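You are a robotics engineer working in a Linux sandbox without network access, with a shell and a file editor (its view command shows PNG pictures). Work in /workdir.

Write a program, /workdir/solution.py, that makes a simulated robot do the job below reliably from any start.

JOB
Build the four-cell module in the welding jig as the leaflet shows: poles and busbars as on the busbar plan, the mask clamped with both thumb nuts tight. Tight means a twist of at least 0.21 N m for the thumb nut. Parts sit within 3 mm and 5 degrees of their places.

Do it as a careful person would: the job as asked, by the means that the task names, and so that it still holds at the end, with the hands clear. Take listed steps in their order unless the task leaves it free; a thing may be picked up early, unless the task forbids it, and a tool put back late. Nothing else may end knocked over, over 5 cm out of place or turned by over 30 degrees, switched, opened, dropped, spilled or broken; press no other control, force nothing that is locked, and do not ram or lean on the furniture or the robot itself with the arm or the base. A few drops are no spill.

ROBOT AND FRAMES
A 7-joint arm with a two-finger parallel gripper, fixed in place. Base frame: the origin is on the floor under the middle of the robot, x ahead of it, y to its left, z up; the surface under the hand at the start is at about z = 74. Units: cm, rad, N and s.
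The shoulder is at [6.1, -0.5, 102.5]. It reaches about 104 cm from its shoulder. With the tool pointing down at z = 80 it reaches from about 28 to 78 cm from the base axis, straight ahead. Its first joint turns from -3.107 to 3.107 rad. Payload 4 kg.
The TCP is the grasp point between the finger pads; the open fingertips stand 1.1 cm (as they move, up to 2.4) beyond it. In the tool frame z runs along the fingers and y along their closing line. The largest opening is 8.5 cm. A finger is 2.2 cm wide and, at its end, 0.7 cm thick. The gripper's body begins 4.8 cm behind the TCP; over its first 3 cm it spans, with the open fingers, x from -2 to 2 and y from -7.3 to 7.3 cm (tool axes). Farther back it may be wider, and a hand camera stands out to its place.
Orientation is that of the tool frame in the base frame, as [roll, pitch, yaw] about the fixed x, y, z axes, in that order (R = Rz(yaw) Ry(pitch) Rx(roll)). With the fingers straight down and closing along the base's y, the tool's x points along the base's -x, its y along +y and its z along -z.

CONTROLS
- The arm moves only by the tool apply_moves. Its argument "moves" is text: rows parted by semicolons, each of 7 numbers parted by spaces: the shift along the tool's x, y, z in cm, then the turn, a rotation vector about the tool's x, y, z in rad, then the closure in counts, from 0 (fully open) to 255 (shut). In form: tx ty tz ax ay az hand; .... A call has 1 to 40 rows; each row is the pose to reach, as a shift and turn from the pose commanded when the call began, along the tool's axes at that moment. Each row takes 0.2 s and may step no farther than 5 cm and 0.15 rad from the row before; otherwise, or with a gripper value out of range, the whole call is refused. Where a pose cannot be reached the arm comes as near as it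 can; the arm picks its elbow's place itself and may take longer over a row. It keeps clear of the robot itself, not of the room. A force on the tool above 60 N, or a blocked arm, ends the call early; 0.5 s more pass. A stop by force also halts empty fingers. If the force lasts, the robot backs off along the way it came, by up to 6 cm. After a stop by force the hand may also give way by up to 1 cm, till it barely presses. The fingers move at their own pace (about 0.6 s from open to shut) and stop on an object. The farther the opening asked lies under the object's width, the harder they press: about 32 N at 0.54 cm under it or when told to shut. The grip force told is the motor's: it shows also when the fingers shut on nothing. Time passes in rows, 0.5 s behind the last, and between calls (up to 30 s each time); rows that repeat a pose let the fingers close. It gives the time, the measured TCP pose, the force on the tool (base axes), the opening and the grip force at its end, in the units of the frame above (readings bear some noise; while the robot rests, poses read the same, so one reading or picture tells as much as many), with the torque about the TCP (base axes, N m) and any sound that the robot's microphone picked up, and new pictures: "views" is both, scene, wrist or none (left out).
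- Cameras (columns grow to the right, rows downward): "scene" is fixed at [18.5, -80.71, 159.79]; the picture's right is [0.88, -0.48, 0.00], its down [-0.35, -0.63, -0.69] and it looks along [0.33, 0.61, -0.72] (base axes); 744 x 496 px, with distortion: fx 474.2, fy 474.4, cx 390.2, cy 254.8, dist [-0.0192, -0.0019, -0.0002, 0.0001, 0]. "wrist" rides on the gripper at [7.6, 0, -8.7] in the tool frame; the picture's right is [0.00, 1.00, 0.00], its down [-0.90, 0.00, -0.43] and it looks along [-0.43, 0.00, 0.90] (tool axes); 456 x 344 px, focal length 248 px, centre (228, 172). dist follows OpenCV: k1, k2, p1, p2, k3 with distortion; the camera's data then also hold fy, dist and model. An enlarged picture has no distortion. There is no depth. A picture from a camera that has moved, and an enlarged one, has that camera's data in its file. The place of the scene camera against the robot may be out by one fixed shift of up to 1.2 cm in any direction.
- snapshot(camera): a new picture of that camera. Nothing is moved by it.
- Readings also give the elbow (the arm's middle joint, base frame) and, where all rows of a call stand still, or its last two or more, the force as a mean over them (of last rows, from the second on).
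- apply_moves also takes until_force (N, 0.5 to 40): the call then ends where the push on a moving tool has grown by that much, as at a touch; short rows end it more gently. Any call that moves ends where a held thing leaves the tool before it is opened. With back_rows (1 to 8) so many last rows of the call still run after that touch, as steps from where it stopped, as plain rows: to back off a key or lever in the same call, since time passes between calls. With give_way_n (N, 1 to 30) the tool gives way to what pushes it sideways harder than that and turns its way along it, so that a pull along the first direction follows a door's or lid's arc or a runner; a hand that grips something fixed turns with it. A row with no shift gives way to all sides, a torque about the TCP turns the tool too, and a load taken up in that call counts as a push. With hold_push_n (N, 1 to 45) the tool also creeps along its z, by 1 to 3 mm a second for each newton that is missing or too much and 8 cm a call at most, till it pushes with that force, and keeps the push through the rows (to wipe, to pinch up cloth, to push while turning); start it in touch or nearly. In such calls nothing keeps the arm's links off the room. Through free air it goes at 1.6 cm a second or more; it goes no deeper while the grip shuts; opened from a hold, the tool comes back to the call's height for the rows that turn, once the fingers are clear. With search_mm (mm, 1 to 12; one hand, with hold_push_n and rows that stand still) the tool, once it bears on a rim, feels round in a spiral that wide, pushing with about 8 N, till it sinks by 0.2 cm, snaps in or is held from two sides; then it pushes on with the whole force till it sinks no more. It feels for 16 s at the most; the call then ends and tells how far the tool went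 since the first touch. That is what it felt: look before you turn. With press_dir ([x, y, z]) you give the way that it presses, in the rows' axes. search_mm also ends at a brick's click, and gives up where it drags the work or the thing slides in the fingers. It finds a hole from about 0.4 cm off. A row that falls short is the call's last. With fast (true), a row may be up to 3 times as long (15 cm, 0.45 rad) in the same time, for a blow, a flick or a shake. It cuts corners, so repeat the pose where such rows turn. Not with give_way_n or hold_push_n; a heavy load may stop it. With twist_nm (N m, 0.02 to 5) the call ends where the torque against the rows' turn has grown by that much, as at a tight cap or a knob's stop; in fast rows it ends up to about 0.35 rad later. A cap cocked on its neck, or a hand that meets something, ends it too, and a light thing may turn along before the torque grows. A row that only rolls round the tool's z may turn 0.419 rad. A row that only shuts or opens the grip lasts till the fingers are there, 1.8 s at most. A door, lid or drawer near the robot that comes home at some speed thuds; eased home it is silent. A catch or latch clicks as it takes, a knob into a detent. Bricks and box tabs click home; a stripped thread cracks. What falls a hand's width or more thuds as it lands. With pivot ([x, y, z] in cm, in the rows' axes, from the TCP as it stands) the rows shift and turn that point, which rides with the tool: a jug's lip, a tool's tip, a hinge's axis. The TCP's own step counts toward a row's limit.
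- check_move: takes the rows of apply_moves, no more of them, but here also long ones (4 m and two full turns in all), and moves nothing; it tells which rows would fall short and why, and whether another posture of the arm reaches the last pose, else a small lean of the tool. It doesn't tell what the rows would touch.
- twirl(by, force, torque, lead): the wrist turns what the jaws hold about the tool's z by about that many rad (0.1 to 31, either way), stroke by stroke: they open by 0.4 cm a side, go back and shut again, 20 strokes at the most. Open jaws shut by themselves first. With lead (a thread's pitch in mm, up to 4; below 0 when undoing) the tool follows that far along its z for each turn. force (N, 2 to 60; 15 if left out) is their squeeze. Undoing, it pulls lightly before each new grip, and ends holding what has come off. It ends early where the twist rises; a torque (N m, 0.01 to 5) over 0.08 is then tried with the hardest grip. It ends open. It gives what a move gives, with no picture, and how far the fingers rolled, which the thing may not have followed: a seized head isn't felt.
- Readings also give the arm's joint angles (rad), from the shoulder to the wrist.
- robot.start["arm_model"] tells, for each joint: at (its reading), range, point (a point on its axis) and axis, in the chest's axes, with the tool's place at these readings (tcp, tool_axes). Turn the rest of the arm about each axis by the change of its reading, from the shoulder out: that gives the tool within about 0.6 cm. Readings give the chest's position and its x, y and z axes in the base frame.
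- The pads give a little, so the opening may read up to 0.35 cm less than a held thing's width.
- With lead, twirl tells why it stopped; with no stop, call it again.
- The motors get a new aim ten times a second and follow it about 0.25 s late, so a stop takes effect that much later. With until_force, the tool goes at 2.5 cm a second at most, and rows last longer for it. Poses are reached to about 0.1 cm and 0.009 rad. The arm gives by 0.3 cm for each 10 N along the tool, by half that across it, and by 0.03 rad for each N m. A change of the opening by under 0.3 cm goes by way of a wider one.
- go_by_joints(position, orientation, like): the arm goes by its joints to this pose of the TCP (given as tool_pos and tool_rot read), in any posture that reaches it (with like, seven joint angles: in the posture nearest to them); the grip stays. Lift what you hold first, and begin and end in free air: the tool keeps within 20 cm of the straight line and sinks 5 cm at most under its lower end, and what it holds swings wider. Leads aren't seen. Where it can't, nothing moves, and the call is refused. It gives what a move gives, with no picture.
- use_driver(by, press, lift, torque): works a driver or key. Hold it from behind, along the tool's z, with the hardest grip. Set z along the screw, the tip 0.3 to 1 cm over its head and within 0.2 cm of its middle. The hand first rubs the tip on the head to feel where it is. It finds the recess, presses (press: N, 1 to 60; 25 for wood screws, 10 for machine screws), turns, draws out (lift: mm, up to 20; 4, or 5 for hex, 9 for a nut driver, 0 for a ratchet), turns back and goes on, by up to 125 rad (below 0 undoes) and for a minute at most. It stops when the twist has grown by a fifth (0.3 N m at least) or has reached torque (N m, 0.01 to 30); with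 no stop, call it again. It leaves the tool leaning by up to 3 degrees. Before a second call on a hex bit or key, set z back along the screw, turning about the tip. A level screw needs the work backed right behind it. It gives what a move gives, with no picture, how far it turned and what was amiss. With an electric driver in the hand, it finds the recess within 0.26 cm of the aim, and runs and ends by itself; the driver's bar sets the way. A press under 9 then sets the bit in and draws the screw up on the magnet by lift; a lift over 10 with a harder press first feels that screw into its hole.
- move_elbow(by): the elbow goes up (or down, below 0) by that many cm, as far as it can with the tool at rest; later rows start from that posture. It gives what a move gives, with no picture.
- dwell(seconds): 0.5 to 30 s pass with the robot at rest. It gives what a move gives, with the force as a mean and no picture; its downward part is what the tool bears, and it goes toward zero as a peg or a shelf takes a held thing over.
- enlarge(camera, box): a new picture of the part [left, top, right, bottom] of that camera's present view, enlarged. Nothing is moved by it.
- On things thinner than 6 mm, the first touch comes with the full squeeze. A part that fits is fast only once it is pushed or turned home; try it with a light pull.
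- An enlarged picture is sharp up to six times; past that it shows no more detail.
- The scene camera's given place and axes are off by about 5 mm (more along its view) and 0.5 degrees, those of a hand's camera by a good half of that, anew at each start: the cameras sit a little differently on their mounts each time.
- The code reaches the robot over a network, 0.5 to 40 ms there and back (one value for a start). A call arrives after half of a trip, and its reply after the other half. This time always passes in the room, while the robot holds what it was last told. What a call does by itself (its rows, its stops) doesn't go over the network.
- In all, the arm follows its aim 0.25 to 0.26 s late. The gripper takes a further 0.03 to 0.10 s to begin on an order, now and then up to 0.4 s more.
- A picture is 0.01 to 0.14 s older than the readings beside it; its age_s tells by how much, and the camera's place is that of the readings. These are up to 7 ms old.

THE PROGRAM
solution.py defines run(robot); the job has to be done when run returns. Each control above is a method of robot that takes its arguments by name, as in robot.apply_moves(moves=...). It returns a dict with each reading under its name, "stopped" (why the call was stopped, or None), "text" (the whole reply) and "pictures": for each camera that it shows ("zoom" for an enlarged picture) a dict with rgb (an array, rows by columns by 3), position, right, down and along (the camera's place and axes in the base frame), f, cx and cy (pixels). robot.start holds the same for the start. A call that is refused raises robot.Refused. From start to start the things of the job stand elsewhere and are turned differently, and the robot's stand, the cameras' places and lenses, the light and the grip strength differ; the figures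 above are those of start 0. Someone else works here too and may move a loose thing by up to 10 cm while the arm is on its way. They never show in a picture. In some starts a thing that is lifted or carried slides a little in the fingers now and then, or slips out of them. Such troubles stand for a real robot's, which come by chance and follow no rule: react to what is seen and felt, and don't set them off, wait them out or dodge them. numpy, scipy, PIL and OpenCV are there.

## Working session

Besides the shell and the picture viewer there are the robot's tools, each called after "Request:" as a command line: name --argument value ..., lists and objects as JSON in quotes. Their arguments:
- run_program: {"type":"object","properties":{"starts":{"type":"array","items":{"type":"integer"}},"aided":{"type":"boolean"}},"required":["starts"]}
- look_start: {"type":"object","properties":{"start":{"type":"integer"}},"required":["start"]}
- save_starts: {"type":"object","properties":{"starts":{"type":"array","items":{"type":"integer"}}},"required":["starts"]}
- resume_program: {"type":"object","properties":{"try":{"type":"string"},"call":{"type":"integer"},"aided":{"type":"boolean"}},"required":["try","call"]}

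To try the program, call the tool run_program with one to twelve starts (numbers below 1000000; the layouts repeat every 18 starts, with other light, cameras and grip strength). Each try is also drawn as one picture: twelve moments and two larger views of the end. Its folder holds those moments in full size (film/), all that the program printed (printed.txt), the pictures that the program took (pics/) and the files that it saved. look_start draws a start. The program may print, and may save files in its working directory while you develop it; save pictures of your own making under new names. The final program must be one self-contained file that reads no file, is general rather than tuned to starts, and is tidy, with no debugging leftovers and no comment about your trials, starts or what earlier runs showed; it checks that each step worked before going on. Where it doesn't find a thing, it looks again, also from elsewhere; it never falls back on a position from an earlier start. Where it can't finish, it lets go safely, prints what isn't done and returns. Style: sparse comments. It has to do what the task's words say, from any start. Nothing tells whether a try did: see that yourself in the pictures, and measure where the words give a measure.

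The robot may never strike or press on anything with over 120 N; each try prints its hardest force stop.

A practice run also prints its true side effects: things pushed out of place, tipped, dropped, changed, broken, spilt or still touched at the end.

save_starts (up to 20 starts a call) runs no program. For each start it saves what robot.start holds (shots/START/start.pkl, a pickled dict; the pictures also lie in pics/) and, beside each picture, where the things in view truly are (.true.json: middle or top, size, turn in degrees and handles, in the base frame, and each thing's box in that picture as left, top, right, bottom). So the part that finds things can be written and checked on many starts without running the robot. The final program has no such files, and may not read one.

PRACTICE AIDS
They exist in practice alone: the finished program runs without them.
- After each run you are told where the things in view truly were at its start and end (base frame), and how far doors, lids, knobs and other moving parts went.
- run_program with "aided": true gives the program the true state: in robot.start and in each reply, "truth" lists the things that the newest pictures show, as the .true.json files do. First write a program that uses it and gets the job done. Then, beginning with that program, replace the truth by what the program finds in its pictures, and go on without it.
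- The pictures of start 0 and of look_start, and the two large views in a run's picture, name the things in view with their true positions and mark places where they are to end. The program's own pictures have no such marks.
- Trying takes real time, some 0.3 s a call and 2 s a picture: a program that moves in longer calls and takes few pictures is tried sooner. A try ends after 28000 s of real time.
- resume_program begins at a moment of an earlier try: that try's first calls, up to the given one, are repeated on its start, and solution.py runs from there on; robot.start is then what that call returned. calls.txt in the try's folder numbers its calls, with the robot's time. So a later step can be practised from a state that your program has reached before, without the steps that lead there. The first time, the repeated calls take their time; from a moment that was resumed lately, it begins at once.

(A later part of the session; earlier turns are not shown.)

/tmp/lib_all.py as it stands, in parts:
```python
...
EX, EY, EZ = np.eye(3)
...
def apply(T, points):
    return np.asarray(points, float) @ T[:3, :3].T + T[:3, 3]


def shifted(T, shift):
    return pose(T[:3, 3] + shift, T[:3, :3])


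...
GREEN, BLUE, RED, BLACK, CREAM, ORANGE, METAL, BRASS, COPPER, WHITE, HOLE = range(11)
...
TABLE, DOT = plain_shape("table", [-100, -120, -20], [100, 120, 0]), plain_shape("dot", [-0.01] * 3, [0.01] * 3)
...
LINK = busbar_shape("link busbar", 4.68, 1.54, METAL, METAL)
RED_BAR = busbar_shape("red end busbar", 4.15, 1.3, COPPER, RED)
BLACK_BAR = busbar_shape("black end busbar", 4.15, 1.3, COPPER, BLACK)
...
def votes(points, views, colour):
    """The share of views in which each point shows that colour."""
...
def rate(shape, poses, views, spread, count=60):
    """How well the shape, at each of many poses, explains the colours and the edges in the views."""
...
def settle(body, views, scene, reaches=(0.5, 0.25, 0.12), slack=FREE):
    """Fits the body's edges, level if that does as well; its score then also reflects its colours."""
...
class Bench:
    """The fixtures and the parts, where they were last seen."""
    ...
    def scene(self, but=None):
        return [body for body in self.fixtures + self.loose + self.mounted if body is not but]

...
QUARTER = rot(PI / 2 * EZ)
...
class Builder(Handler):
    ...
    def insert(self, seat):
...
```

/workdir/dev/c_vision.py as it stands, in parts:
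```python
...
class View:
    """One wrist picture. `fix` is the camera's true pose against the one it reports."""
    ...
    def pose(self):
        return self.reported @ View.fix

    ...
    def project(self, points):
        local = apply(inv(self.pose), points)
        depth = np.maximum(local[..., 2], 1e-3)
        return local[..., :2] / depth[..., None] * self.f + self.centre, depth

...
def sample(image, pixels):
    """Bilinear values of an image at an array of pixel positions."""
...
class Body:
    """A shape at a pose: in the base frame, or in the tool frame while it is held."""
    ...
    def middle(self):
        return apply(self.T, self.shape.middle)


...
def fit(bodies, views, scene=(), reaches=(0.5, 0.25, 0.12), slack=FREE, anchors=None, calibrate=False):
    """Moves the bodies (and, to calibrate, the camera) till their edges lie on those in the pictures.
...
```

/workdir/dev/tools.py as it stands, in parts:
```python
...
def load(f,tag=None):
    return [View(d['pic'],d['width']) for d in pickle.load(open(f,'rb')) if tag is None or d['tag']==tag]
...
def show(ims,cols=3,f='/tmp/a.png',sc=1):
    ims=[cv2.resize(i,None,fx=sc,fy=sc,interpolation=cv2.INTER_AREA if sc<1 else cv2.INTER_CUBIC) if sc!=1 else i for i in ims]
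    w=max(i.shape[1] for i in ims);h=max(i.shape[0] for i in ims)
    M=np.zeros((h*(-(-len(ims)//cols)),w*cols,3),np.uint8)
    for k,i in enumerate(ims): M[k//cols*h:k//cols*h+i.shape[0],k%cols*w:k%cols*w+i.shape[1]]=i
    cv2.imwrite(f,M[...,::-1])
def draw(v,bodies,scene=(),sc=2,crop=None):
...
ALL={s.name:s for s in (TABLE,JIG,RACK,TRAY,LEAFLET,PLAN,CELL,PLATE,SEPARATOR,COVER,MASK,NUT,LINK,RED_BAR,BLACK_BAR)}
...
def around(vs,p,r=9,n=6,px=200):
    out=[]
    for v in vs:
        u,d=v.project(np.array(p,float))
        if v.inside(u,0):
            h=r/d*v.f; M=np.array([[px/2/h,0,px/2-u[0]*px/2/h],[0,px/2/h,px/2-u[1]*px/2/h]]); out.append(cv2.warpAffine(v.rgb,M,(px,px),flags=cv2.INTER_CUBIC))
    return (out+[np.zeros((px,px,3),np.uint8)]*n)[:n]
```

```bash
cd /workdir/dev && cat x_dev.py tools.py truth.py plan_all.py find_all.py make.sh; for k in 2 7 13; do echo == $k; ls ../runs/014_start$k; cat ../runs/014_start$k/trace.txt; done
```

```text
# ================= development tracing (not part of the final program)
import time as _time, pickle as _pickle, traceback as _tb
np.set_printoptions(suppress=True, precision=2, linewidth=200)
_log = open("trace.txt", "w")
_st = dict(n=0, pic=0, depth=0, t=0.0)
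def LOG(*a):
    print("%6.1f #%d" % (_st["t"], _st["n"]), " " * _st["depth"], *a, file=_log, flush=True)
def _p(T):
    return "%s r%s" % (T[:3, 3], np.round(np.degrees(rotvec(T[:3, :3])), 1))
class _Robot:
    def __init__(s, r): s.r, s.start, s.Refused = r, r.start, r.Refused
    def __getattr__(s, name):
        def call(**k):
            _st["n"] += 1
            r = getattr(s.r, name)(**k)
            _st["t"] = r.get("t", _st["t"])
            if name in ("snapshot", "enlarge"):
                _st["pic"] += 1
            else:
                opts = {a: b for a, b in k.items() if a != "moves"}
                if r.get("stopped") or "sound" in r["text"] or "reach" in r["text"] or name not in ("apply_moves", "dwell") or (opts and name != "dwell"):
                    txt = r["text"] if name not in ("apply_moves", "dwell") or (r.get("stopped") and not opts) or "reach" in r["text"] or "sound" in r["text"] else (r["stopped"] or "")[:50]
                    txt = " | ".join(l for l in txt.split("\n") if not l.startswith(("t:", "tool_", "ft_", "moment", "width", "grasp_f", "joint an", "elbow", "chest")))
                    LOG(name, opts, np.array(r.get("tool_pos", 0)), "F", np.array(r.get("ft_force", 0)), "w", r.get("width"), txt)
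            return r
        return call
_views = []
def _wrap(cls, name, after=None, quiet=False):
    old = getattr(cls, name)
    def new(self, *a, **k):
        if not quiet: LOG(name, *[x.shape.name + _p(x.T) if isinstance(x, Body) else x.name if isinstance(x, Shape) else "" for x in a])
        _st["depth"] += not quiet
        t = _time.process_time()
        try:
            r = old(self, *a, **k)
        except Trouble as e:
            if not getattr(e, "seen", 0): LOG("TROUBLE", name, e); e.seen = 1
            raise
        finally:
            _st["depth"] -= not quiet
        if after: after(self, r, *a)
        if quiet and _time.process_time() - t > 4: LOG(name, "cpu %.0f" % (_time.process_time() - t))
        return r
    setattr(cls, name, new)
def _b(b): return (b.shape.name, b.T.copy(), b.held, b.score, getattr(b, "width", 0))
def _state(m):
    B = m.bench
    return dict(fix=View.fix, gain=View.gain, border=B.border, fixtures=[_b(b) for b in B.fixtures], loose=[_b(b) for b in B.loose],
                mounted=[_b(b) for b in B.mounted], held=m.held and _b(m.held), aim=m.arm.aim, grip=m.arm.grip)
def _keep(m, v, *a):
    c = v.reported
    _views.append(dict(n=_st["n"], pic=dict(rgb=cv2.imencode(".png", v.rgb)[1].tobytes(), f=v.f, cx=v.centre[0] + .5, cy=v.centre[1] + .5, position=c[:3, 3], along=c[:3, 2], down=c[:3, 1]), width=v.opening, state=_state(m)))
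_states = {}
def _mark(m, *a): _states[_st["n"]] = _state(m)
_wrap(Mover, "picture", _keep, True)
def _stock(m, r):
    LOG("fix", _p(View.fix), "ground", m.bench.ground)
    for b in m.bench.scene(): LOG("  ", b.shape.name, _p(b.T), "%.2f" % b.score)
_wrap(Mover, "take_stock", _stock)
_wrap(Bench, "find_parts", lambda B, r, shapes, *a: LOG("find", [(s.name, B.missing(s)) for s in shapes]), True)
_wrap(Handler, "plan", lambda m, r, body, *a: LOG("plan final", r[2], "open %.1f run %.1f lean %.2f spin %.2f merit %.2f" % (r[0].opening, r[0].run, lean(body.T @ r[0].grip.T), m.arm.spin(body.T @ r[0].grip.T), r[0].merit), "to", _p(r[1])), True)
_wrap(Handler, "confirm", lambda m, r, body, *a: LOG("confirm", r, _p(body.T), "%.2f" % body.score), True)
def _hold(m, v, *a):
    P = inv(m.bench.jig.T) @ v.tool @ m.held.T
    LOG("hold", m.held.T[:3, 3], "pitch %.1f" % np.degrees(np.arctan2(m.held.T[0, 2], -m.held.T[2, 2])), "%.2f" % m.held.score, "jig", P[:3, 3], "up", np.degrees(P[:2, 2]), "yaw %.1f" % np.degrees(np.arctan2(P[1, 0], P[0, 0])), "w", m.arm.width, "F", m.arm.force)
_wrap(Handler, "measure_hold", _hold, True)
for _n in ("take", "set_down"): _wrap(Handler, _n, _mark)
_wrap(Handler, "let_go", lambda m, b, *a: LOG("left at", _p(inv(m.bench.jig.T) @ b.T)), True)
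for _n in ("insert", "screw_on"): _wrap(Builder, _n, _mark)
_fetch = Builder.fetch
def _f(m, *a):
    _mark(m); LOG("STEP", len(m.bench.mounted)); return _fetch(m, *a)
Builder.fetch = _f
_run = run
def run(robot):
    t = _time.time()
    try:
        _run(_Robot(robot))
    except Exception:
        LOG(_tb.format_exc()); print(_tb.format_exc()[-300:])
    finally:
        LOG("END real %.0f cpu %.0f" % (_time.time() - t, _time.process_time()))
        _pickle.dump(dict(views=_views, states=_states), open("trace.pkl", "wb"))
import sys,pickle,importlib.util,glob
import numpy as np,cv2
np.set_printoptions(suppress=True,precision=3,linewidth=170)
src=''.join(open(f).read() for f in sorted(glob.glob('/workdir/dev/[a-w]_*.py')))
open('/tmp/lib_all.py','w').write(src)
sys.path.insert(0,'/tmp')
from lib_all import *
import lib_all
def load(f,tag=None):
    return [View(d['pic'],d['width']) for d in pickle.load(open(f,'rb')) if tag is None or d['tag']==tag]
def ortho(v,c,w,h,res=0.03,u=-EY,up=EX,grid=1.0):
    # picture: right=u, up=up, centred at c
    a=(np.arange(int(w/res))+.5)*res-w/2; b=h/2-(np.arange(int(h/res))+.5)*res
    P=np.array(c,float)+a[None,:,None]*u+b[:,None,None]*up
    px,_=v.project(P); im=sample(v.rgb,px).copy(); im[~v.inside(px,0)]=0
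    if grid:
        for k in np.arange(-int(w/2/grid),int(w/2/grid)+1):
            x=int((k*grid+w/2)/res); cv2.line(im,(x,0),(x,8 if k%5 else 16),(255,255,0),1)
        for k in np.arange(-int(h/2/grid),int(h/2/grid)+1):
            y=int((h/2-k*grid)/res); cv2.line(im,(0,y),(8 if k%5 else 16,y),(255,255,0),1)
    return im
def show(ims,cols=3,f='/tmp/a.png',sc=1):
    ims=[cv2.resize(i,None,fx=sc,fy=sc,interpolation=cv2.INTER_AREA if sc<1 else cv2.INTER_CUBIC) if sc!=1 else i for i in ims]
    w=max(i.shape[1] for i in ims);h=max(i.shape[0] for i in ims)
    M=np.zeros((h*(-(-len(ims)//cols)),w*cols,3),np.uint8)
    for k,i in enumerate(ims): M[k//cols*h:k//cols*h+i.shape[0],k%cols*w:k%cols*w+i.shape[1]]=i
    cv2.imwrite(f,M[...,::-1])
def draw(v,bodies,scene=(),sc=2,crop=None):
    im=cv2.resize(v.rgb,None,fx=sc,fy=sc,interpolation=cv2.INTER_CUBIC)
    for b in bodies:
        e=Edges(b,v,list(scene)+[x for x in bodies if x not in scene],0.12)
        if not e.count: continue
        _,m,l=e.misses(0.06)
        for p,n,k in zip(e.pixels,e.normal,l):
            t=np.array([n[1],-n[0]])*1.5; c=(p+.5)*sc-.5
            cv2.line(im,tuple(((c-t)*16).astype(int)),tuple(((c+t)*16).astype(int)),(0,255,0) if k>.4 else (255,0,255),1,cv2.LINE_AA,4)
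    return im
def fit_dims(make,P,free,body,views,scene=(),reaches=(0.4,0.25,0.15,0.1,0.1),slack=LEVEL,others=(),calibrate=False):
    P=dict(P); anchor=body.T.copy()
    for reach in reaches:
        body.shape=make(**P)
        if calibrate: fit([body]+list(others),views,scene,(reach,),slack,calibrate=True)
        E=[e for e in (Edges(body,v,scene,reach) for v in views) if e.count]
        D=[]
        for e in E:
            T=body.seen_from(e.view); base=outline(body.shape,T,e.view.eye)[0]
            D.append(np.stack([(outline(make(**{**P,k:P[k]+1e-5}),T,e.view.eye)[0]-base)[e.index]/1e-5 for k in free],2) if len(E)<4 else None) if len(E)<4 else None
        if len(E)>=4:
            sh=[make(**{**P,k:P[k]+1e-5}) for k in free]; D=[]
            for e in E:
                T=body.seen_from(e.view); base=outline(body.shape,T,e.view.eye)[0]
                D.append(np.stack([(outline(s,T,e.view.eye)[0]-base)[e.index]/1e-5 for s in sh],2))
        for tol in reach*np.array([.7,.45,.3,.25,.25]):
            st=np.r_[slack**-2.,np.full(len(free),4.)]; H=np.diag(st); g=st*np.r_[offset(body.T,anchor,body.shape.middle),np.zeros(len(free))]
            ms=[]
            for e,d in zip(E,D):
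                w,m,l=e.misses(tol); pull=e.pull(w); T=body.seen_from(e.view)
                fr=e.view.tool[:3,:3] if body.held else np.eye(3)
                J=np.hstack([pull@fr,np.cross(w-apply(T,body.shape.middle),pull)@fr,np.einsum('ni,nik->nk',pull@T[:3,:3],d)])
                W=e.weight*l**2/(.06**2+e.scale**2); H+=J.T@(J*W[:,None]); g+=J.T@(W*m); ms+=list(m[l>.3])
            s=-np.linalg.solve(H,g)
            body.T=shifted(turned(body.T,s[3:6],body.middle),s[:3])
            for k,x in zip(free,s[6:]): P[k]+=x
            for e,d in zip(E,D): e.points=e.points+d@s[6:]
    body.shape=make(**P); sd=np.sqrt(np.diag(np.linalg.inv(H)))[6:]
    print(', '.join(f'{k}={P[k]:.3f}({x:.3f})' for k,x in zip(free,sd)),'| rms %.3f n %d/%d'%(np.sqrt(np.mean(np.square(ms))),len(ms),sum(e.count for e in E)),body.T[:3,3],np.degrees(rotvec(body.T[:3,:3])))
    return P
ALL={s.name:s for s in (TABLE,JIG,RACK,TRAY,LEAFLET,PLAN,CELL,PLATE,SEPARATOR,COVER,MASK,NUT,LINK,RED_BAR,BLACK_BAR)}
ALL.update({'flat cell':CELL,'insulating cover':COVER,'welding mask':MASK})
Z=lambda d:rot(np.radians(d)*EZ)
def world(k):
    View.fix,View.gain,border,L=pickle.load(open(f'/workdir/dev/world{k}.pkl','rb'))
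    B=Bench(); B.border=border; B.fixtures=[]
    for n,T,s in L:
        b=Body(ALL[n],T); b.score=s; (B.loose if b.shape in STOCK else B.fixtures).append(b)
    B.table,B.jig,B.tray,B.rack=B.fixtures[:4]
    return B
def around(vs,p,r=9,n=6,px=200):
    out=[]
    for v in vs:
        u,d=v.project(np.array(p,float))
        if v.inside(u,0):
            h=r/d*v.f; M=np.array([[px/2/h,0,px/2-u[0]*px/2/h],[0,px/2/h,px/2-u[1]*px/2/h]]); out.append(cv2.warpAffine(v.rgb,M,(px,px),flags=cv2.INTER_CUBIC))
    return (out+[np.zeros((px,px,3),np.uint8)]*n)[:n]
import pickle,glob,json,numpy as np
def datafile(k): return glob.glob(f'/workdir/runs/01[123]_start{k}/data.pkl')[0]
def truth(k):
    d=pickle.load(open(datafile(k),'rb')); seen={}
    for e in d[1:]:
        for t in e['truth'] or []: seen[(t['name'],tuple(np.round(t['centre'],0)))]=t
    for f in glob.glob(f'/workdir/shots/{k}/pics/*.true.json'):
        for t in json.load(open(f))['things']: seen.setdefault((t['name'],tuple(np.round(t['centre'],0))),t)
    return sorted(seen.values(),key=lambda t:t['name'])
if __name__=='__main__':
    ab={'flat cell':'C','end plate':'E','separator':'S','insulating cover':'cov','link busbar':'L','red end busbar':'R','black end busbar':'B','welding mask':'M'}
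    T={}
    for k in range(18):
        T[k]=truth(k)
        print(k,' '.join('%s(%.0f,%.0f,%.1f y%d%s)'%(ab.get(t['name'],t['name']),*t['centre'],t['yaw'],' t%d'%t['tilt'] if t['tilt'] else '') for t in T[k]))
    pickle.dump(T,open('truth.pkl','wb'))
import sys,time; sys.path.insert(0,'/workdir/dev')
from tools import *
class R: pass
for k in map(int,sys.argv[1:]):
    r=R(); r.start=pickle.load(open(f'/workdir/shots/{k}/start.pkl','rb'))
    m=Builder(r); m.bench=world(k)
    for b in m.bench.loose:
        seat=[s for sh,s in STEPS if sh is b.shape][0]; t=time.time()
        try:
            p,g,f=m.plan(b,m.seats(b.shape,seat)); T=b.T@p.grip.T
            if not f or p.merit<1.5: print(k,b.shape.name,b.middle.round(0),f,'open %.1f/%.1f lean %.2f/%.2f merit %.2f'%(p.opening,p.grip.width,lean(T),lean(g@p.grip.T),p.merit),'' if f else g[:3,3].round(0),g[2,2].round(1),'%.1fs'%(time.time()-t))
        except Trouble as e: print(k,b.middle,e)
import sys,time; sys.path.insert(0,'/workdir/dev')
from tools import *
from truth import datafile
TR=pickle.load(open('truth.pkl','rb'))
SH={'flat cell':CELL,'end plate':PLATE,'insulating cover':COVER,'separator':SEPARATOR,'welding mask':MASK,'thumb nut':NUT}
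for k in map(int,sys.argv[1:]):
    View.fix=np.eye(4); vs=load(datafile(k),'survey')
    s=[t for t in TR[k] if t['name']=='separator']; s=max(s,key=lambda t:t['centre'][1])['centre']
    J=np.array([s[0]-3.5,s[1]-28.7,75.2])
    B=Bench(); t=time.time(); B.find_fixtures(vs)
    line='%d '%k+' '.join('%s %.2f'%(b.shape.name[:4],b.score) for b in B.fixtures[1:])
    for name,sh in SH.items():
        if sh is SEPARATOR: B.find_parts([sh],vs,B.rack.middle,13)
        B.find_parts([sh],vs); bs=[b for b in B.loose if b.shape is sh]
        tr=[x for x in TR[k] if x['name']==name]; out=[]
        for b in bs:
            d=[np.linalg.norm(b.middle-x['centre']) for x in tr]+[99]; i=np.argmin(d); tl=np.degrees(np.arccos(np.clip(b.T[2,2],-1,1)))
            ok=d[i]<.5 and abs(tl-tr[i]['tilt'])<4
            out.append('%.2f%s'%(b.score,('t%d'%tl if tl>1 else '') if sh is NUT else '' if ok else ':#%d(%.1f,t%d/%d)'%(i,d[i],tl,tr[i]['tilt']) if d[i]<3 else str(b.middle.round(0).astype(int)).replace(' ',',')))
        line+=' | %s %s'%(sh.name[:3],' '.join(out)+' MISS'*B.missing(sh))
    print(line,'%.0fs'%(time.time()-t),flush=True)
    pickle.dump((View.fix,View.gain,B.border,[(b.shape.name,b.T,b.score) for b in B.scene()]),open(f'/workdir/dev/world{k}.pkl','wb'))
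#!/bin/sh
cd /workdir/dev; cat [a-w]_*.py "$@" > ../solution.py; python -m py_compile ../solution.py; wc -l ../solution.py
== 2
calls.txt
film
film.png
pics
printed.txt
solution.py
trace.pkl
trace.txt
   0.0 #0  take_stock
  28.3 #21   find [('cell', 0), ('end plate', 0)]
  28.3 #21   find_parts cpu 22
  80.9 #39   find [('separator', 0)]
  80.9 #39   find_parts cpu 7
  80.9 #39   find [('cover', 0), ('separator', 0), ('mask', 0), ('thumb nut', 0)]
  80.9 #39   find_parts cpu 21
 123.4 #48   find [('red end busbar', 0), ('black end busbar', 1), ('link busbar', 0)]
 123.4 #48   find_parts cpu 15
 123.4 #48  fix [-0.05  0.07  0.1 ] r[0.2 0.4 0.1] ground 74.01585136682215
 123.4 #48     table [50.    0.   74.02] r[0. 0. 0.] 0.00
 123.4 #48     jig [45.98 -6.03 75.22] r[0.  0.1 0. ] 0.75
 123.4 #48     tray [ 42.47 -36.53  74.65] r[-0.   0.   0.1] 0.92
 123.4 #48     rack [43.44 23.97 74.68] r[0. 0. 0.] 0.70
 123.4 #48     leaflet [68.36  7.64 74.41] r[  0.6 -60.4   0.9] 0.76
 123.4 #48     plan [ 64.51 -42.42  74.49] r[ -9.1 -59.9 -14.8] 0.87
 123.4 #48     cell [61.65 30.31 74.  ] r[   0.    -0.  -154.1] 0.72
 123.4 #48     cell [62.11 13.71 74.  ] r[  0.   -0.  -68.8] 0.69
 123.4 #48     cell [27.67 31.19 74.02] r[  0.    0.  -44.4] 0.61
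 123.4 #48     cell [26.62 21.62 73.99] r[  0.    0.  -64.4] 0.48
 123.4 #48     end plate [27.49 14.   74.01] r[ -0.    0.  -14.3] 0.62
 123.4 #48     end plate [29.87  4.41 73.96] r[   0.     0.  -116.8] 0.63
 123.4 #48     separator [49.47 15.21 74.84] r[  1.6   1.6 -90.1] 0.65
 123.4 #48     separator [49.58 18.71 74.85] r[  0.6  -0.4 -89.4] 0.57
 123.4 #48     separator [49.5  22.79 74.89] r[ 1.3 -1.7 90.2] 0.69
 123.4 #48     cover [ 44.49 -36.53  75.68] r[  0.    0.  -89.9] 0.67
 123.4 #48     mask [ 32.62 -12.68  73.98] r[  0.   -0.  -60.5] 0.76
 123.4 #48     thumb nut [ 26.85 -38.21  73.89] r[-2.7  1.8 96.1] 0.63
 123.4 #48     thumb nut [ 25.34 -28.51  73.99] r[  0.    0.  -55.6] 0.59
 123.4 #48     red end busbar [ 33.51 -29.06  75.89] r[  1.8  -3.2 -89.7] 0.67
 123.4 #48     link busbar [ 38.55 -43.86  75.85] r[ 2.7  0.7 88.2] 0.82
 123.4 #48     link busbar [ 38.48 -36.52  75.87] r[ 4.9  4.2 89.9] 0.81
 123.4 #48     link busbar [ 37.98 -28.82  75.81] r[ -0.9  -1.5 -94.2] 0.68
 123.4 #48  STEP 0
 123.4 #48  take end plate[29.87  4.41 73.96] r[   0.     0.  -116.8] 
 123.4 #48   plan final True open 8.4 run 4.8 lean 0.00 spin 0.92 merit 2.56 to [45.97  1.19 75.22] r[ 0.1  0.1 90. ]
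 143.2 #51   confirm True [29.81  4.28 73.94] r[  -0.4    0.2 -117. ] 0.53
 143.2 #51   plan final True open 8.4 run 4.8 lean 0.01 spin 0.92 merit 2.56 to [45.97  1.19 75.22] r[ 0.1  0.1 90. ]
 147.5 #55   confirm True [29.84  4.15 73.91] r[  -0.7   -0.4 -116.8] 0.56
 147.5 #55   confirm True [29.83  4.17 73.84] r[  -0.5   -0.3 -116.4] 0.58
 150.5 #56   apply_moves {'until_force': 8} [29.94  4.19 84.07] F [0.1 0.  0.4] w 8.53 
 153.1 #58  insert 
 160.7 #61   hold [ 0.04 -0.   10.25] pitch -0.5 0.85 jig [0.07 7.15 7.56] up [-0.04  0.42] yaw 90.3 w 6.2 F [ 0.   0.2 -1.4]
 163.0 #64   hold [ 0.05 -0.   10.25] pitch -0.5 0.86 jig [-0.07  7.18  4.79] up [0.27 0.08] yaw 89.8 w 6.2 F [-0.1  0.1 -1.4]
 164.9 #67   hold [ 0.05 -0.   10.25] pitch -0.6 0.85 jig [0.14 7.22 4.77] up [-0.46  0.12] yaw 89.8 w 6.2 F [ 0.3  0.3 -1.7]
 166.8 #70   hold [ 0.04 -0.   10.26] pitch -0.5 0.83 jig [-0.06  7.15  4.81] up [0.27 0.08] yaw 89.8 w 6.2 F [-0.2 -0.1 -1.5]
 169.5 #72   apply_moves {'until_force': 4} [45.92  1.21 89.59] F [-0.3 -0.1 -1.3] w 6.2 
 171.7 #73   apply_moves {'until_force': 10} [45.9   1.32 85.78] F [ 4.2 -0.2  0.1] w 6.2 
 173.3 #74   apply_moves {'until_force': 5} [45.96  1.27 85.6 ] F [ 1.4 -0.7  0.1] w 6.2 stopped in row 5: the force on the tool changed by
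 176.4 #76  left at [0.   7.4  0.13] r[ 0.  -0.3 90.3]
 176.4 #77  STEP 1
 176.4 #77  take end plate[27.49 14.   74.01] r[ -0.    0.  -14.3] 
 176.4 #77   plan final True open 8.4 run 4.8 lean 0.00 spin -0.83 merit 2.57 to [ 45.98 -13.25  75.21] r[ 0.1  0.1 90. ]
 180.9 #80   confirm True [27.46 14.01 74.01] r[ -0.   -0.  -13.9] 0.51
 180.9 #80   plan final True open 8.4 run 4.8 lean 0.00 spin -0.82 merit 2.57 to [ 45.98 -13.25  75.21] r[ 0.1  0.1 90. ]
 185.5 #84   confirm True [27.5  14.01 73.99] r[  0.    0.  -15.2] 0.68
 185.5 #84   confirm True [27.5  14.   73.99] r[  0.    0.  -15.1] 0.68
 188.4 #85   apply_moves {'until_force': 8} [27.44 13.89 84.24] F [0.6 0.1 1.1] w 8.38 
 191.2 #87  insert 
 197.6 #90   hold [-0.02 -0.   10.28] pitch 0.4 0.80 jig [ 0.04 -7.23  7.4 ] up [-0.02  0.42] yaw 89.8 w 6.19 F [-0.1  0.3 -1. ]
 199.9 #93   hold [-0.03  0.   10.31] pitch 0.4 0.79 jig [-0.04 -7.41  4.79] up [-0.11  0.19] yaw 90.1 w 6.19 F [-0.5  0.2 -1.1]
 201.7 #96   hold [-0.03  0.   10.33] pitch 0.3 0.80 jig [-0.04 -7.11  4.8 ] up [ 0.21 -0.36] yaw 90.1 w 6.19 F [ 0.1  0.2 -2.3]
 203.6 #99   hold [-0.05  0.   10.33] pitch 0.3 0.80 jig [ 0.03 -7.2   4.88] up [-0.11  0.07] yaw 89.6 w 6.19 F [ 1.1 -0.9 -0.9]
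 206.5 #101   apply_moves {'until_force': 4} [ 45.96 -13.3   89.52] F [-0.2 -0.3 -1.3] w 6.19 
 208.7 #102   apply_moves {'until_force': 10} [ 46.   -13.23  85.96] F [-0.9 -1.6 -1.5] w 6.19 
 210.7 #103   apply_moves {'until_force': 5} [ 45.94 -13.28  85.46] F [-0.3 -0.8  0.2] w 6.19 stopped in row 6: the force on the tool changed by
 214.1 #105  left at [-0.05 -7.26 -0.09] r[-0.2  0.  90.1]
 214.1 #106  STEP 2
 214.1 #106  take separator[49.47 15.21 74.84] r[  1.6   1.6 -90.1] 
 214.1 #106   plan final True open 2.5 run 3.4 lean 0.03 spin -0.28 merit 2.47 to [45.98 -2.95 75.22] r[ -0.1   0.1 -90. ]
 219.2 #109   confirm False [49.47 15.21 74.84] r[  1.6   1.6 -90.1] 0.65
 219.2 #109   TROUBLE take the separator is no longer where it was
 219.2 #109  Traceback (most recent call last):
  File "solution.py", line 1745, in run
    _run(_Robot(robot))
    ~~~~^^^^^^^^^^^^^^^
  File "solution.py", line 1665, in run
    Builder(robot).build()
    ~~~~~~~~~~~~~~~~~~~~^^
  File "solution.py", line 1653, in build
    seat = self.fetch(shape, seat)
  File "solution.py", line 1739, in _f
    _mark(m); LOG("STEP", len(m.bench.mounted)); return _fetch(m, *a)
                                                        ~~~~~~^^^^^^^
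  File "solution.py", line 1598, in fetch
    goal, final = self.take(body, self.seats(shape, seat))
                  ~~~~~~~~~^^^^^^^^^^^^^^^^^^^^^^^^^^^^^^^
  File "solution.py", line 1702, in new
    r = old(self, *a, **k)
  File "solution.py", line 1491, in take
    raise Trouble("the %s is no longer where it was" % body.shape.name)
<run_path>.Trouble: the separator is no longer where it was

 219.2 #109  END real 339 cpu 87
== 7
calls.txt
film
film.png
pics
printed.txt
solution.py
trace.pkl
trace.txt
   0.0 #0  take_stock
  28.1 #21   find [('cell', 0), ('end plate', 0)]
  28.1 #21   find_parts cpu 20
  80.0 #39   find [('separator', 0)]
  80.0 #39   find_parts cpu 7
  80.0 #39   find [('cover', 0), ('separator', 0), ('mask', 0), ('thumb nut', 0)]
  80.0 #39   find_parts cpu 20
 121.8 #48   find [('red end busbar', 0), ('black end busbar', 1), ('link busbar', 0)]
 121.8 #48   find_parts cpu 16
 121.8 #48  fix [-0.16 -0.16  0.19] r[-0.   0.2 -0.3] ground 74.01557589703805
 121.8 #48     table [50.    0.   74.02] r[0. 0. 0.] 0.00
 121.8 #48     jig [56.08 -6.01 75.22] r[ 0. -0.  0.] 0.72
 121.8 #48     tray [ 52.62 -36.52  74.67] r[ 0. -0.  0.] 0.72
 121.8 #48     rack [53.61 23.96 74.68] r[-0. -0.  0.] 0.67
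 121.8 #48     leaflet [79.74  3.69 74.36] r[ -0.6 -62.4  -0.7] 0.77
 121.8 #48     plan [ 82.94 -36.57  74.41] r[ -2.3 -60.9  -2.9] 0.89
 121.8 #48     cell [38.01 21.78 74.  ] r[ 0. -0.  6.] 0.66
 121.8 #48     cell [39.87 -3.28 74.01] r[ 0.  -0.  -3.2] 0.66
 121.8 #48     cell [38.1  41.36 73.99] r[  -0.     0.  -140.3] 0.66
 121.8 #48     cell [45.21 -2.62 74.  ] r[ 0.  -0.  -2.8] 0.57
 121.8 #48     end plate [62.35 44.73 73.98] r[ 0.  -0.  54.3] 0.78
 121.8 #48     end plate [72.16  9.22 73.99] r[ -0.  -0. -48.] 0.70
 121.8 #48     separator [59.58 18.92 74.9 ] r[  1.4   1.  -89.5] 0.61
 121.8 #48     separator [59.56 22.76 74.92] r[  1.5   1.5 -90. ] 0.60
 121.8 #48     separator [59.72 15.41 74.9 ] r[  3.4   1.8 -90.3] 0.59
 121.8 #48     cover [ 54.64 -36.54  75.7 ] r[  0.   0. -90.] 0.67
 121.8 #48     mask [ 63.95 -29.41  74.74] r[ -0.   -0.  -78.3] 0.80
 121.8 #48     thumb nut [ 48.97 -49.37  74.48] r[48.9  1.3 -5.7] 0.61
 121.8 #48     thumb nut [ 36.82 -26.21  73.99] r[ 0.  0. 58.] 0.55
 121.8 #48     red end busbar [ 43.6  -29.01  75.71] r[ 0. -0. 90.] 0.67
 121.8 #48     link busbar [ 48.59 -36.5   75.71] r[-0.   0.  90.1] 0.77
 121.8 #48     link busbar [ 48.59 -43.99  75.71] r[-0.  0. 90.] 0.76
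 121.8 #48     link busbar [ 48.59 -29.03  75.77] r[ -0.7  -1.8 -89.9] 0.76
 121.8 #48  STEP 0
 121.8 #48  take end plate[72.16  9.22 73.99] r[ -0.  -0. -48.] 
 121.8 #48   plan final True open 8.4 run 4.8 lean 0.00 spin -0.98 merit 2.55 to [56.08  1.21 75.22] r[  0.  -0. -90.]
 142.9 #51   confirm True [72.05  9.2  74.01] r[  0.    0.  -48.2] 0.66
 142.9 #51   plan final True open 8.4 run 4.8 lean 0.00 spin -0.98 merit 2.55 to [56.08  1.21 75.22] r[  0.  -0. -90.]
 147.1 #55   confirm True [72.01  9.23 73.95] r[  0.1   0.2 -48.4] 0.71
 147.1 #55   confirm True [72.04  9.21 74.  ] r[  0.    0.  -48.3] 0.74
 149.8 #56   apply_moves {'until_force': 8} [72.06  9.19 84.23] F [-0.5 -0.5 -0.2] w 8.52 
 152.4 #58  insert 
 157.1 #61   TROUBLE measure_hold the end plate is not seen in the fingers
 157.1 #61  Traceback (most recent call last):
  File "solution.py", line 1745, in run
    _run(_Robot(robot))
    ~~~~^^^^^^^^^^^^^^^
  File "solution.py", line 1665, in run
    Builder(robot).build()
    ~~~~~~~~~~~~~~~~~~~~^^
  File "solution.py", line 1657, in build
    self.insert(seat)
    ~~~~~~~~~~~^^^^^^
  File "solution.py", line 1702, in new
    r = old(self, *a, **k)
  File "solution.py", line 1621, in insert
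    view = self.measure_hold()
  File "solution.py", line 1702, in new
    r = old(self, *a, **k)
  File "solution.py", line 1537, in measure_hold
    raise Trouble("the %s is not seen in the fingers" % held.shape.name)
<run_path>.Trouble: the end plate is not seen in the fingers

 157.1 #61  END real 258 cpu 83
== 13
calls.txt
film
film.png
pics
printed.txt
solution.py
trace.pkl
trace.txt
   0.0 #0  take_stock
  28.2 #21   find [('cell', 0), ('end plate', 0)]
  28.2 #21   find_parts cpu 23
  80.3 #39   find [('separator', 0)]
  80.3 #39   find_parts cpu 7
  80.3 #39   find [('cover', 0), ('separator', 0), ('mask', 0), ('thumb nut', 0)]
  80.3 #39   find_parts cpu 17
 118.9 #48   find [('red end busbar', 0), ('black end busbar', 1), ('link busbar', 0)]
 118.9 #48   find_parts cpu 15
 118.9 #48  fix [0.   0.03 0.48] r[-0.1  0.2  0.2] ground 73.95728825168038
 118.9 #48     table [50.    0.   73.96] r[0. 0. 0.] 0.00
 118.9 #48     jig [ 55.99 -15.98  75.16] r[0.1 0.  0.1] 0.76
 118.9 #48     tray [ 52.49 -46.47  74.61] r[0.1 0.  0.1] 0.93
 118.9 #48     rack [53.48 14.02 74.67] r[0.  0.  0.1] 0.69
 118.9 #48     leaflet [79.97 -8.06 74.28] r[ -0.6 -62.3  -0. ] 0.74
 118.9 #48     plan [ 71.13 -53.27  74.38] r[ -8.4 -60.8 -13.9] 0.85
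 118.9 #48     cell [70.72 -5.26 74.  ] r[ 0.  -0.   3.2] 0.78
 118.9 #48     cell [60.5 32.9 74. ] r[ 0.  -0.  75.2] 0.69
 118.9 #48     cell [40.94  4.88 75.38] r[ 14.  -89.2  14. ] 0.63
 118.9 #48     cell [ 40.86 -17.87  74.02] r[  -0.     0.  -165.3] 0.62
 118.9 #48     end plate [53.44 13.31 74.78] r[ 0.  -0.  -0.5] 0.69
 118.9 #48     end plate [71.09  5.85 74.  ] r[  0.    0.  -86.7] 0.63
 118.9 #48     separator [59.45 12.94 74.86] r[  1.8   1.9 -90.3] 0.64
 118.9 #48     separator [59.43  5.24 74.82] r[ 1.5 -1.2 89.4] 0.55
 118.9 #48     separator [59.42  8.95 74.83] r[  0.9   1.  -90. ] 0.55
 118.9 #48     cover [ 55.63 -47.17  75.62] r[  0.    0.  -83.3] 0.66
 118.9 #48     mask [ 34.6  -40.7   73.94] r[ 0.  -0.  85.7] 0.82
 118.9 #48     thumb nut [ 43.56 -26.4   73.93] r[   0.    -0.  -101.8] 0.71
 118.9 #48     thumb nut [ 66.92 -33.61  73.93] r[ 0.   0.  32.5] 0.61
 118.9 #48     red end busbar [ 43.52 -39.03  75.81] r[  1.8  -2.5 -89.9] 0.68
 118.9 #48     link busbar [ 48.5  -46.5   75.65] r[ -0.   -0.  -89.9] 0.77
 118.9 #48     link busbar [ 48.37 -38.97  75.73] r[ -2.6  -0.5 -82.2] 0.76
 118.9 #48     link busbar [ 48.5  -54.01  75.64] r[  0.    0.  -89.9] 0.76
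 118.9 #48  STEP 0
 118.9 #48  take end plate[53.44 13.31 74.78] r[ 0.  -0.  -0.5] 
 118.9 #48   plan final True open 8.4 run 4.8 lean 0.00 spin -0.28 merit 2.62 to [55.98 -8.76 75.16] r[  0.    0.1 -89.9]
 140.1 #51   confirm True [53.24 13.27 74.73] r[ 0.1  0.3 -0.3] 0.51
 140.1 #51   plan final True open 8.4 run 4.8 lean 0.01 spin -0.27 merit 2.62 to [55.98 -8.76 75.16] r[  0.    0.1 -89.9]
 144.4 #55   confirm True [53.39 13.24 74.67] r[-0.  -0.  -0.4] 0.65
 144.4 #55   confirm True [53.36 13.25 74.62] r[ 0.  -0.  -0.5] 0.61
 147.2 #56   apply_moves {'until_force': 8} [53.33 13.23 84.87] F [-0.2  0.1  0.2] w 8.52 
 150.1 #58  insert 
 156.1 #61   hold [ 0.04  0.   10.27] pitch -0.2 0.85 jig [0.11 7.16 7.39] up [-0.01  0.06] yaw -90.2 w 6.2 F [-0.6  0.4 -1.1]
 158.4 #64   hold [ 0.05  0.   10.28] pitch -0.3 0.86 jig [-0.12  7.36  4.92] up [-0.02  0.18] yaw -90.2 w 6.2 F [ 0.7 -0.1 -1.5]
 160.2 #67   hold [ 0.04  0.   10.29] pitch -0.3 0.85 jig [0.02 7.15 4.84] up [-0.01  0.11] yaw -89.7 w 6.2 F [ 0.4 -0.6 -2.5]
 162.1 #70   hold [ 0.05  0.   10.3 ] pitch -0.3 0.85 jig [-0.08  7.21  4.79] up [-0.    0.15] yaw -90.2 w 6.2 F [-0.2  0.1 -1.7]
 165.1 #72   apply_moves {'until_force': 4} [56.12 -8.73 89.35] F [-0.7  1.6 -0.2] w 6.2 
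 167.3 #73   apply_moves {'until_force': 10} [56.05 -8.73 85.81] F [-0.2  2.5 -0.2] w 6.2 
 169.5 #74   apply_moves {'until_force': 5} [56.04 -8.72 85.33] F [-0.7  1.4  0.8] w 6.2 stopped in row 6: the force on the tool changed by
 172.4 #76  left at [ 0.07  7.34 -0.13] r[  0.4   0.2 -90. ]
 172.4 #77  STEP 1
 172.4 #77  take end plate[71.09  5.85 74.  ] r[  0.    0.  -86.7] 
 172.4 #77   plan final True open 8.4 run 4.8 lean 0.00 spin 1.54 merit 2.50 to [ 55.99 -23.2   75.15] r[  0.    0.1 -89.9]
 179.7 #80   confirm True [71.06  5.66 73.94] r[ -0.5  -0.3 -86.6] 0.58
 179.7 #80   plan final True open 8.4 run 4.8 lean 0.01 spin 1.53 merit 2.50 to [ 55.99 -23.2   75.15] r[  0.    0.1 -89.9]
 184.3 #84   confirm True [71.04  5.61 73.9 ] r[ -1.   -0.6 -86.5] 0.58
 184.3 #84   confirm True [71.    5.64 73.85] r[ -0.9  -0.1 -86.7] 0.63
 187.2 #85   apply_moves {'until_force': 8} [70.87  5.91 84.06] F [-0.3 -0.2 -0.6] w 8.45 
 189.9 #87  insert 
 195.6 #90   hold [ 0.06  0.   10.21] pitch -1.3 0.75 jig [-0.05 -7.17  7.56] up [ 0.17 -1.22] yaw -90.1 w 6.2 F [-0.4  0.  -1.7]
 197.9 #93   hold [-0.08  0.   10.22] pitch -0.5 0.83 jig [ 0.16 -7.25  4.79] up [-0.1   0.38] yaw -90.1 w 6.2 F [-0.2 -0.4 -1.1]
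 199.8 #96   hold [-0.09  0.   10.22] pitch -0.5 0.82 jig [-0.01 -7.26  4.75] up [-0.1   0.41] yaw -89.6 w 6.2 F [ 0.7  0.  -1.6]
 201.7 #99   hold [-0.08  0.   10.24] pitch -0.6 0.84 jig [ 0.06 -7.22  4.84] up [-0.03 -0.43] yaw -90.1 w 6.2 F [ 0.2 -0.6 -1.4]
 204.9 #101   apply_moves {'until_force': 4} [ 55.94 -23.09  89.25] F [-0.3  1.2 -1.5] w 6.2 
 207.0 #102   apply_moves {'until_force': 10} [ 55.9  -23.06  85.85] F [ 1.5  0.  -1.4] w 6.2 
 209.0 #103   apply_moves {'until_force': 5} [ 55.93 -23.18  85.28] F [1.3 1.8 2.3] w 6.2 
 212.7 #105  left at [-0.05 -7.39 -0.11] r[  0.1  -0.2 -90.1]
 212.7 #106  STEP 2
 212.7 #106  take separator[59.43  5.24 74.82] r[ 1.5 -1.2 89.4] 
 212.7 #106   plan final True open 2.5 run 3.4 lean 0.03 spin -0.06 merit 2.49 to [ 55.98 -12.9   75.16] r[ 0.1 -0.  90.1]
 217.8 #109   confirm False [59.43  5.24 74.82] r[ 1.5 -1.2 89.4] 0.55
 217.8 #109   TROUBLE take the separator is no longer where it was
 217.8 #109  Traceback (most recent call last):
  File "solution.py", line 1745, in run
    _run(_Robot(robot))
    ~~~~^^^^^^^^^^^^^^^
  File "solution.py", line 1665, in run
    Builder(robot).build()
    ~~~~~~~~~~~~~~~~~~~~^^
  File "solution.py", line 1653, in build
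    seat = self.fetch(shape, seat)
  File "solution.py", line 1739, in _f
    _mark(m); LOG("STEP", len(m.bench.mounted)); return _fetch(m, *a)
                                                        ~~~~~~^^^^^^^
  File "solution.py", line 1598, in fetch
    goal, final = self.take(body, self.seats(shape, seat))
                  ~~~~~~~~~^^^^^^^^^^^^^^^^^^^^^^^^^^^^^^^
  File "solution.py", line 1702, in new
    r = old(self, *a, **k)
  File "solution.py", line 1491, in take
    raise Trouble("the %s is no longer where it was" % body.shape.name)
<run_path>.Trouble: the separator is no longer where it was

 217.8 #109  END real 333 cpu 83
```

View /workdir/start0/pics/000_scene.png

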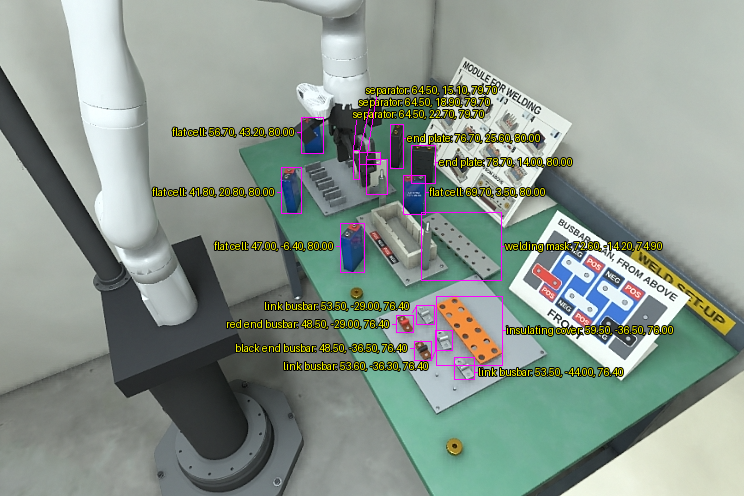

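```bash
cd /workdir/dev && cat >> tools.py <<'EOF'
def mkbody(t):
    b=Body(ALL[t[0]],t[1].copy(),t[2]); b.score=t[3]; b.width=t[4]; return b
def mkbench(s):
    View.fix,View.gain=s['fix'],s['gain']
    B=Bench(); B.border=s['border']; B.fixtures,B.loose,B.mounted=([mkbody(t) for t in s[k]] for k in ('fixtures','loose','mounted'))
    if len(B.fixtures)>3: B.table,B.jig,B.tray,B.rack=B.fixtures[:4]
    return B,(s['held'] and mkbody(s['held']))
_tr={}
def trace(run):
    if run not in _tr: _tr[run]=pickle.load(open(glob.glob(f'/workdir/runs/{run}')[0]+'/trace.pkl','rb'))
    return _tr[run]
def tv(run,n):
    """view, bench, held at call n"""
    d=[v for v in trace(run)['views'] if v['n']>=n][0]
    pic=dict(d['pic']); pic['rgb']=cv2.imdecode(np.frombuffer(pic['rgb'],np.uint8),1)
    return (View(pic,d['width']),)+mkbench(d['state'])
def over(run,n,sc=1.3,plain=False):
    v,B,h=tv(run,n); bs=[b for b in B.scene() if b.shape is not TABLE]+([h] if h else [])
    im=draw(v,[] if plain else bs,bs,sc); cv2.putText(im,str(n),(3,15),0,.5,(255,255,0),1); return im
EOF
cat > v.py <<'EOF'
import sys; sys.path.insert(0,'/workdir/dev')
from tools import *
a=sys.argv[1:]; sc=1.2; cols=3; plain=False; ims=[]
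for x in a:
    if x.startswith('s='): sc=float(x[2:])
    elif x.startswith('c='): cols=int(x[2:])
    elif x=='p': plain=not plain
    elif '_' in x: run=x.replace('_','_start')
    else: ims.append(over(run,int(x),sc,plain))
show(ims,min(cols,len(ims)))
EOF
python v.py s=1.1 014_2 109 61 014_7 61 014_13 109 014_2 48 45
```

```text
(no output)
```

View /tmp/a.png

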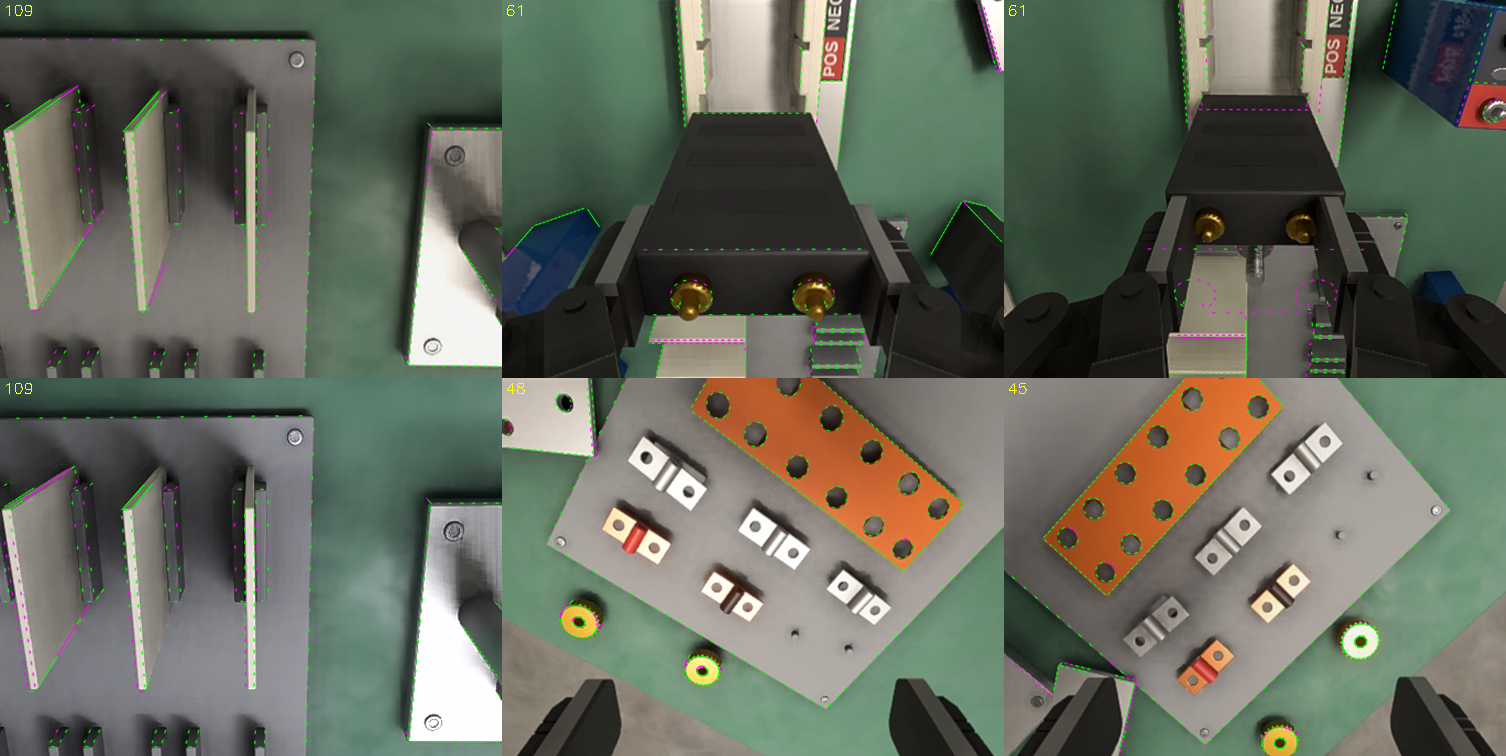

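```bash
cd /workdir/dev && export OMP_NUM_THREADS=1 OPENBLAS_NUM_THREADS=1 && cat > /tmp/t.py <<'EOF'
import sys; sys.path.insert(0,'/workdir/dev')
from tools import *
ims=[]
for run in ('014_start2','014_start7','014_start13'):
    vs=[tv(run,n)[0] for n in (42,45,48)]; B=tv(run,48)[1]
    for sh,p in ((BLACK_BAR,(-9,0)),(RED_BAR,(-9,7.5)),(LINK,(-4,0))):
        b=Body(sh,B.tray.T@pose([*p,1],QUARTER)); settle(b,vs,B.scene())
        print(run,sh.name,b.T[:3,3],'%.2f'%b.score,rate(sh,b.T[None],vs,0.1,200),[round(rate(sh,b.T[None],[v],0.1,200)[0][0],2) for v in vs], votes(b.middle[None],vs,COPPER))
        if sh is BLACK_BAR:
            ims+=around(vs,b.middle,3,3,250)
            for v in vs:
                for q in ([0,0,1.1],[1.3,.62,.15]):
                    print('   ',(sample(v.rgb,v.project(apply(b.T,q))[0][None])*View.gain).round(),end='')
            print()
show(ims,6)
v,B,h=tv('014_start7',61)
for dz in np.arange(0,3.1,.25):
    b=Body(h.shape,shifted(h.T,dz*EZ),True); fit([b],[v],B.scene(),(0.5,.25,.1),np.array([0.3, 0.03, 0.15, 0.004, 0.1, 0.004])); print(dz,b.T[:3,3]-h.T[:3,3],'%.2f'%b.score)
EOF
python /tmp/t.py
```

```text
014_start2 black end busbar [ 33.494 -36.524  75.823] 0.43 (array([0.296]), array([0.623])) [np.float64(0.71), np.float64(0.05), np.float64(0.02)] [0.]
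    [[73. 72. 73.]]    [[173. 104.  60.]]    [[134. 122. 124.]]    [[254. 262. 237.]]    [[152. 139. 138.]]    [[266. 278. 283.]]
014_start2 red end busbar [ 33.518 -29.062  75.904] 0.67 (array([0.777]), array([0.639])) [np.float64(0.86), np.float64(0.82), np.float64(0.39)] [0.255]
014_start2 link busbar [ 38.486 -36.517  75.838] 0.79 (array([0.943]), array([0.663])) [np.float64(0.85), np.float64(0.84), np.float64(0.85)] [0.]
014_start7 black end busbar [ 43.625 -36.511  75.841] 0.47 (array([0.37]), array([0.645])) [np.float64(0.71), np.float64(0.21), np.float64(0.06)] [0.]
    [[76. 75. 77.]]    [[178. 105.  61.]]    [[133. 123. 126.]]    [[292. 279. 235.]]    [[125. 112. 113.]]    [[281. 287. 268.]]
014_start7 red end busbar [ 43.598 -29.006  75.714] 0.67 (array([0.804]), array([0.632])) [np.float64(0.86), np.float64(0.76), np.float64(0.52)] [0.295]
014_start7 link busbar [ 48.588 -36.498  75.707] 0.77 (array([0.944]), array([0.622])) [np.float64(0.85), np.float64(0.84), np.float64(0.85)] [0.]
014_start13 black end busbar [ 43.482 -46.509  75.638] 0.49 (array([0.46]), array([0.608])) [np.float64(0.76), np.float64(0.25), np.float64(0.21)] [0.]
    [[68. 67. 68.]]    [[160.  94.  55.]]    [[123. 113. 113.]]    [[263. 260. 214.]]    [[125. 115. 115.]]    [[262. 261. 234.]]
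014_start13 red end busbar [ 43.518 -39.036  75.815] 0.68 (array([0.821]), array([0.626])) [np.float64(0.86), np.float64(0.85), np.float64(0.48)] [0.259]
014_start13 link busbar [ 48.497 -46.497  75.654] 0.77 (array([0.938]), array([0.627])) [np.float64(0.84), np.float64(0.84), np.float64(0.85)] [0.]
0.0 [ 0.311 -0.001  0.03 ] 0.33
0.25 [ 0.245 -0.     0.269] 0.32
0.5 [0.181 0.    0.48 ] 0.31
0.75 [0.063 0.    0.755] 0.25
1.0 [0.483 0.001 1.04 ] 0.39
1.25 [0.41  0.    1.278] 0.42
1.5 [0.331 0.001 1.53 ] 0.42
1.75 [0.26  0.    1.765] 0.46
2.0 [0.163 0.001 2.024] 0.66
2.25 [0.088 0.    2.278] 0.68
2.5 [0.017 0.001 2.517] 0.66
2.75 [-0.066  0.001  2.766] 0.74
3.0 [-0.139  0.     3.026] 0.82
```

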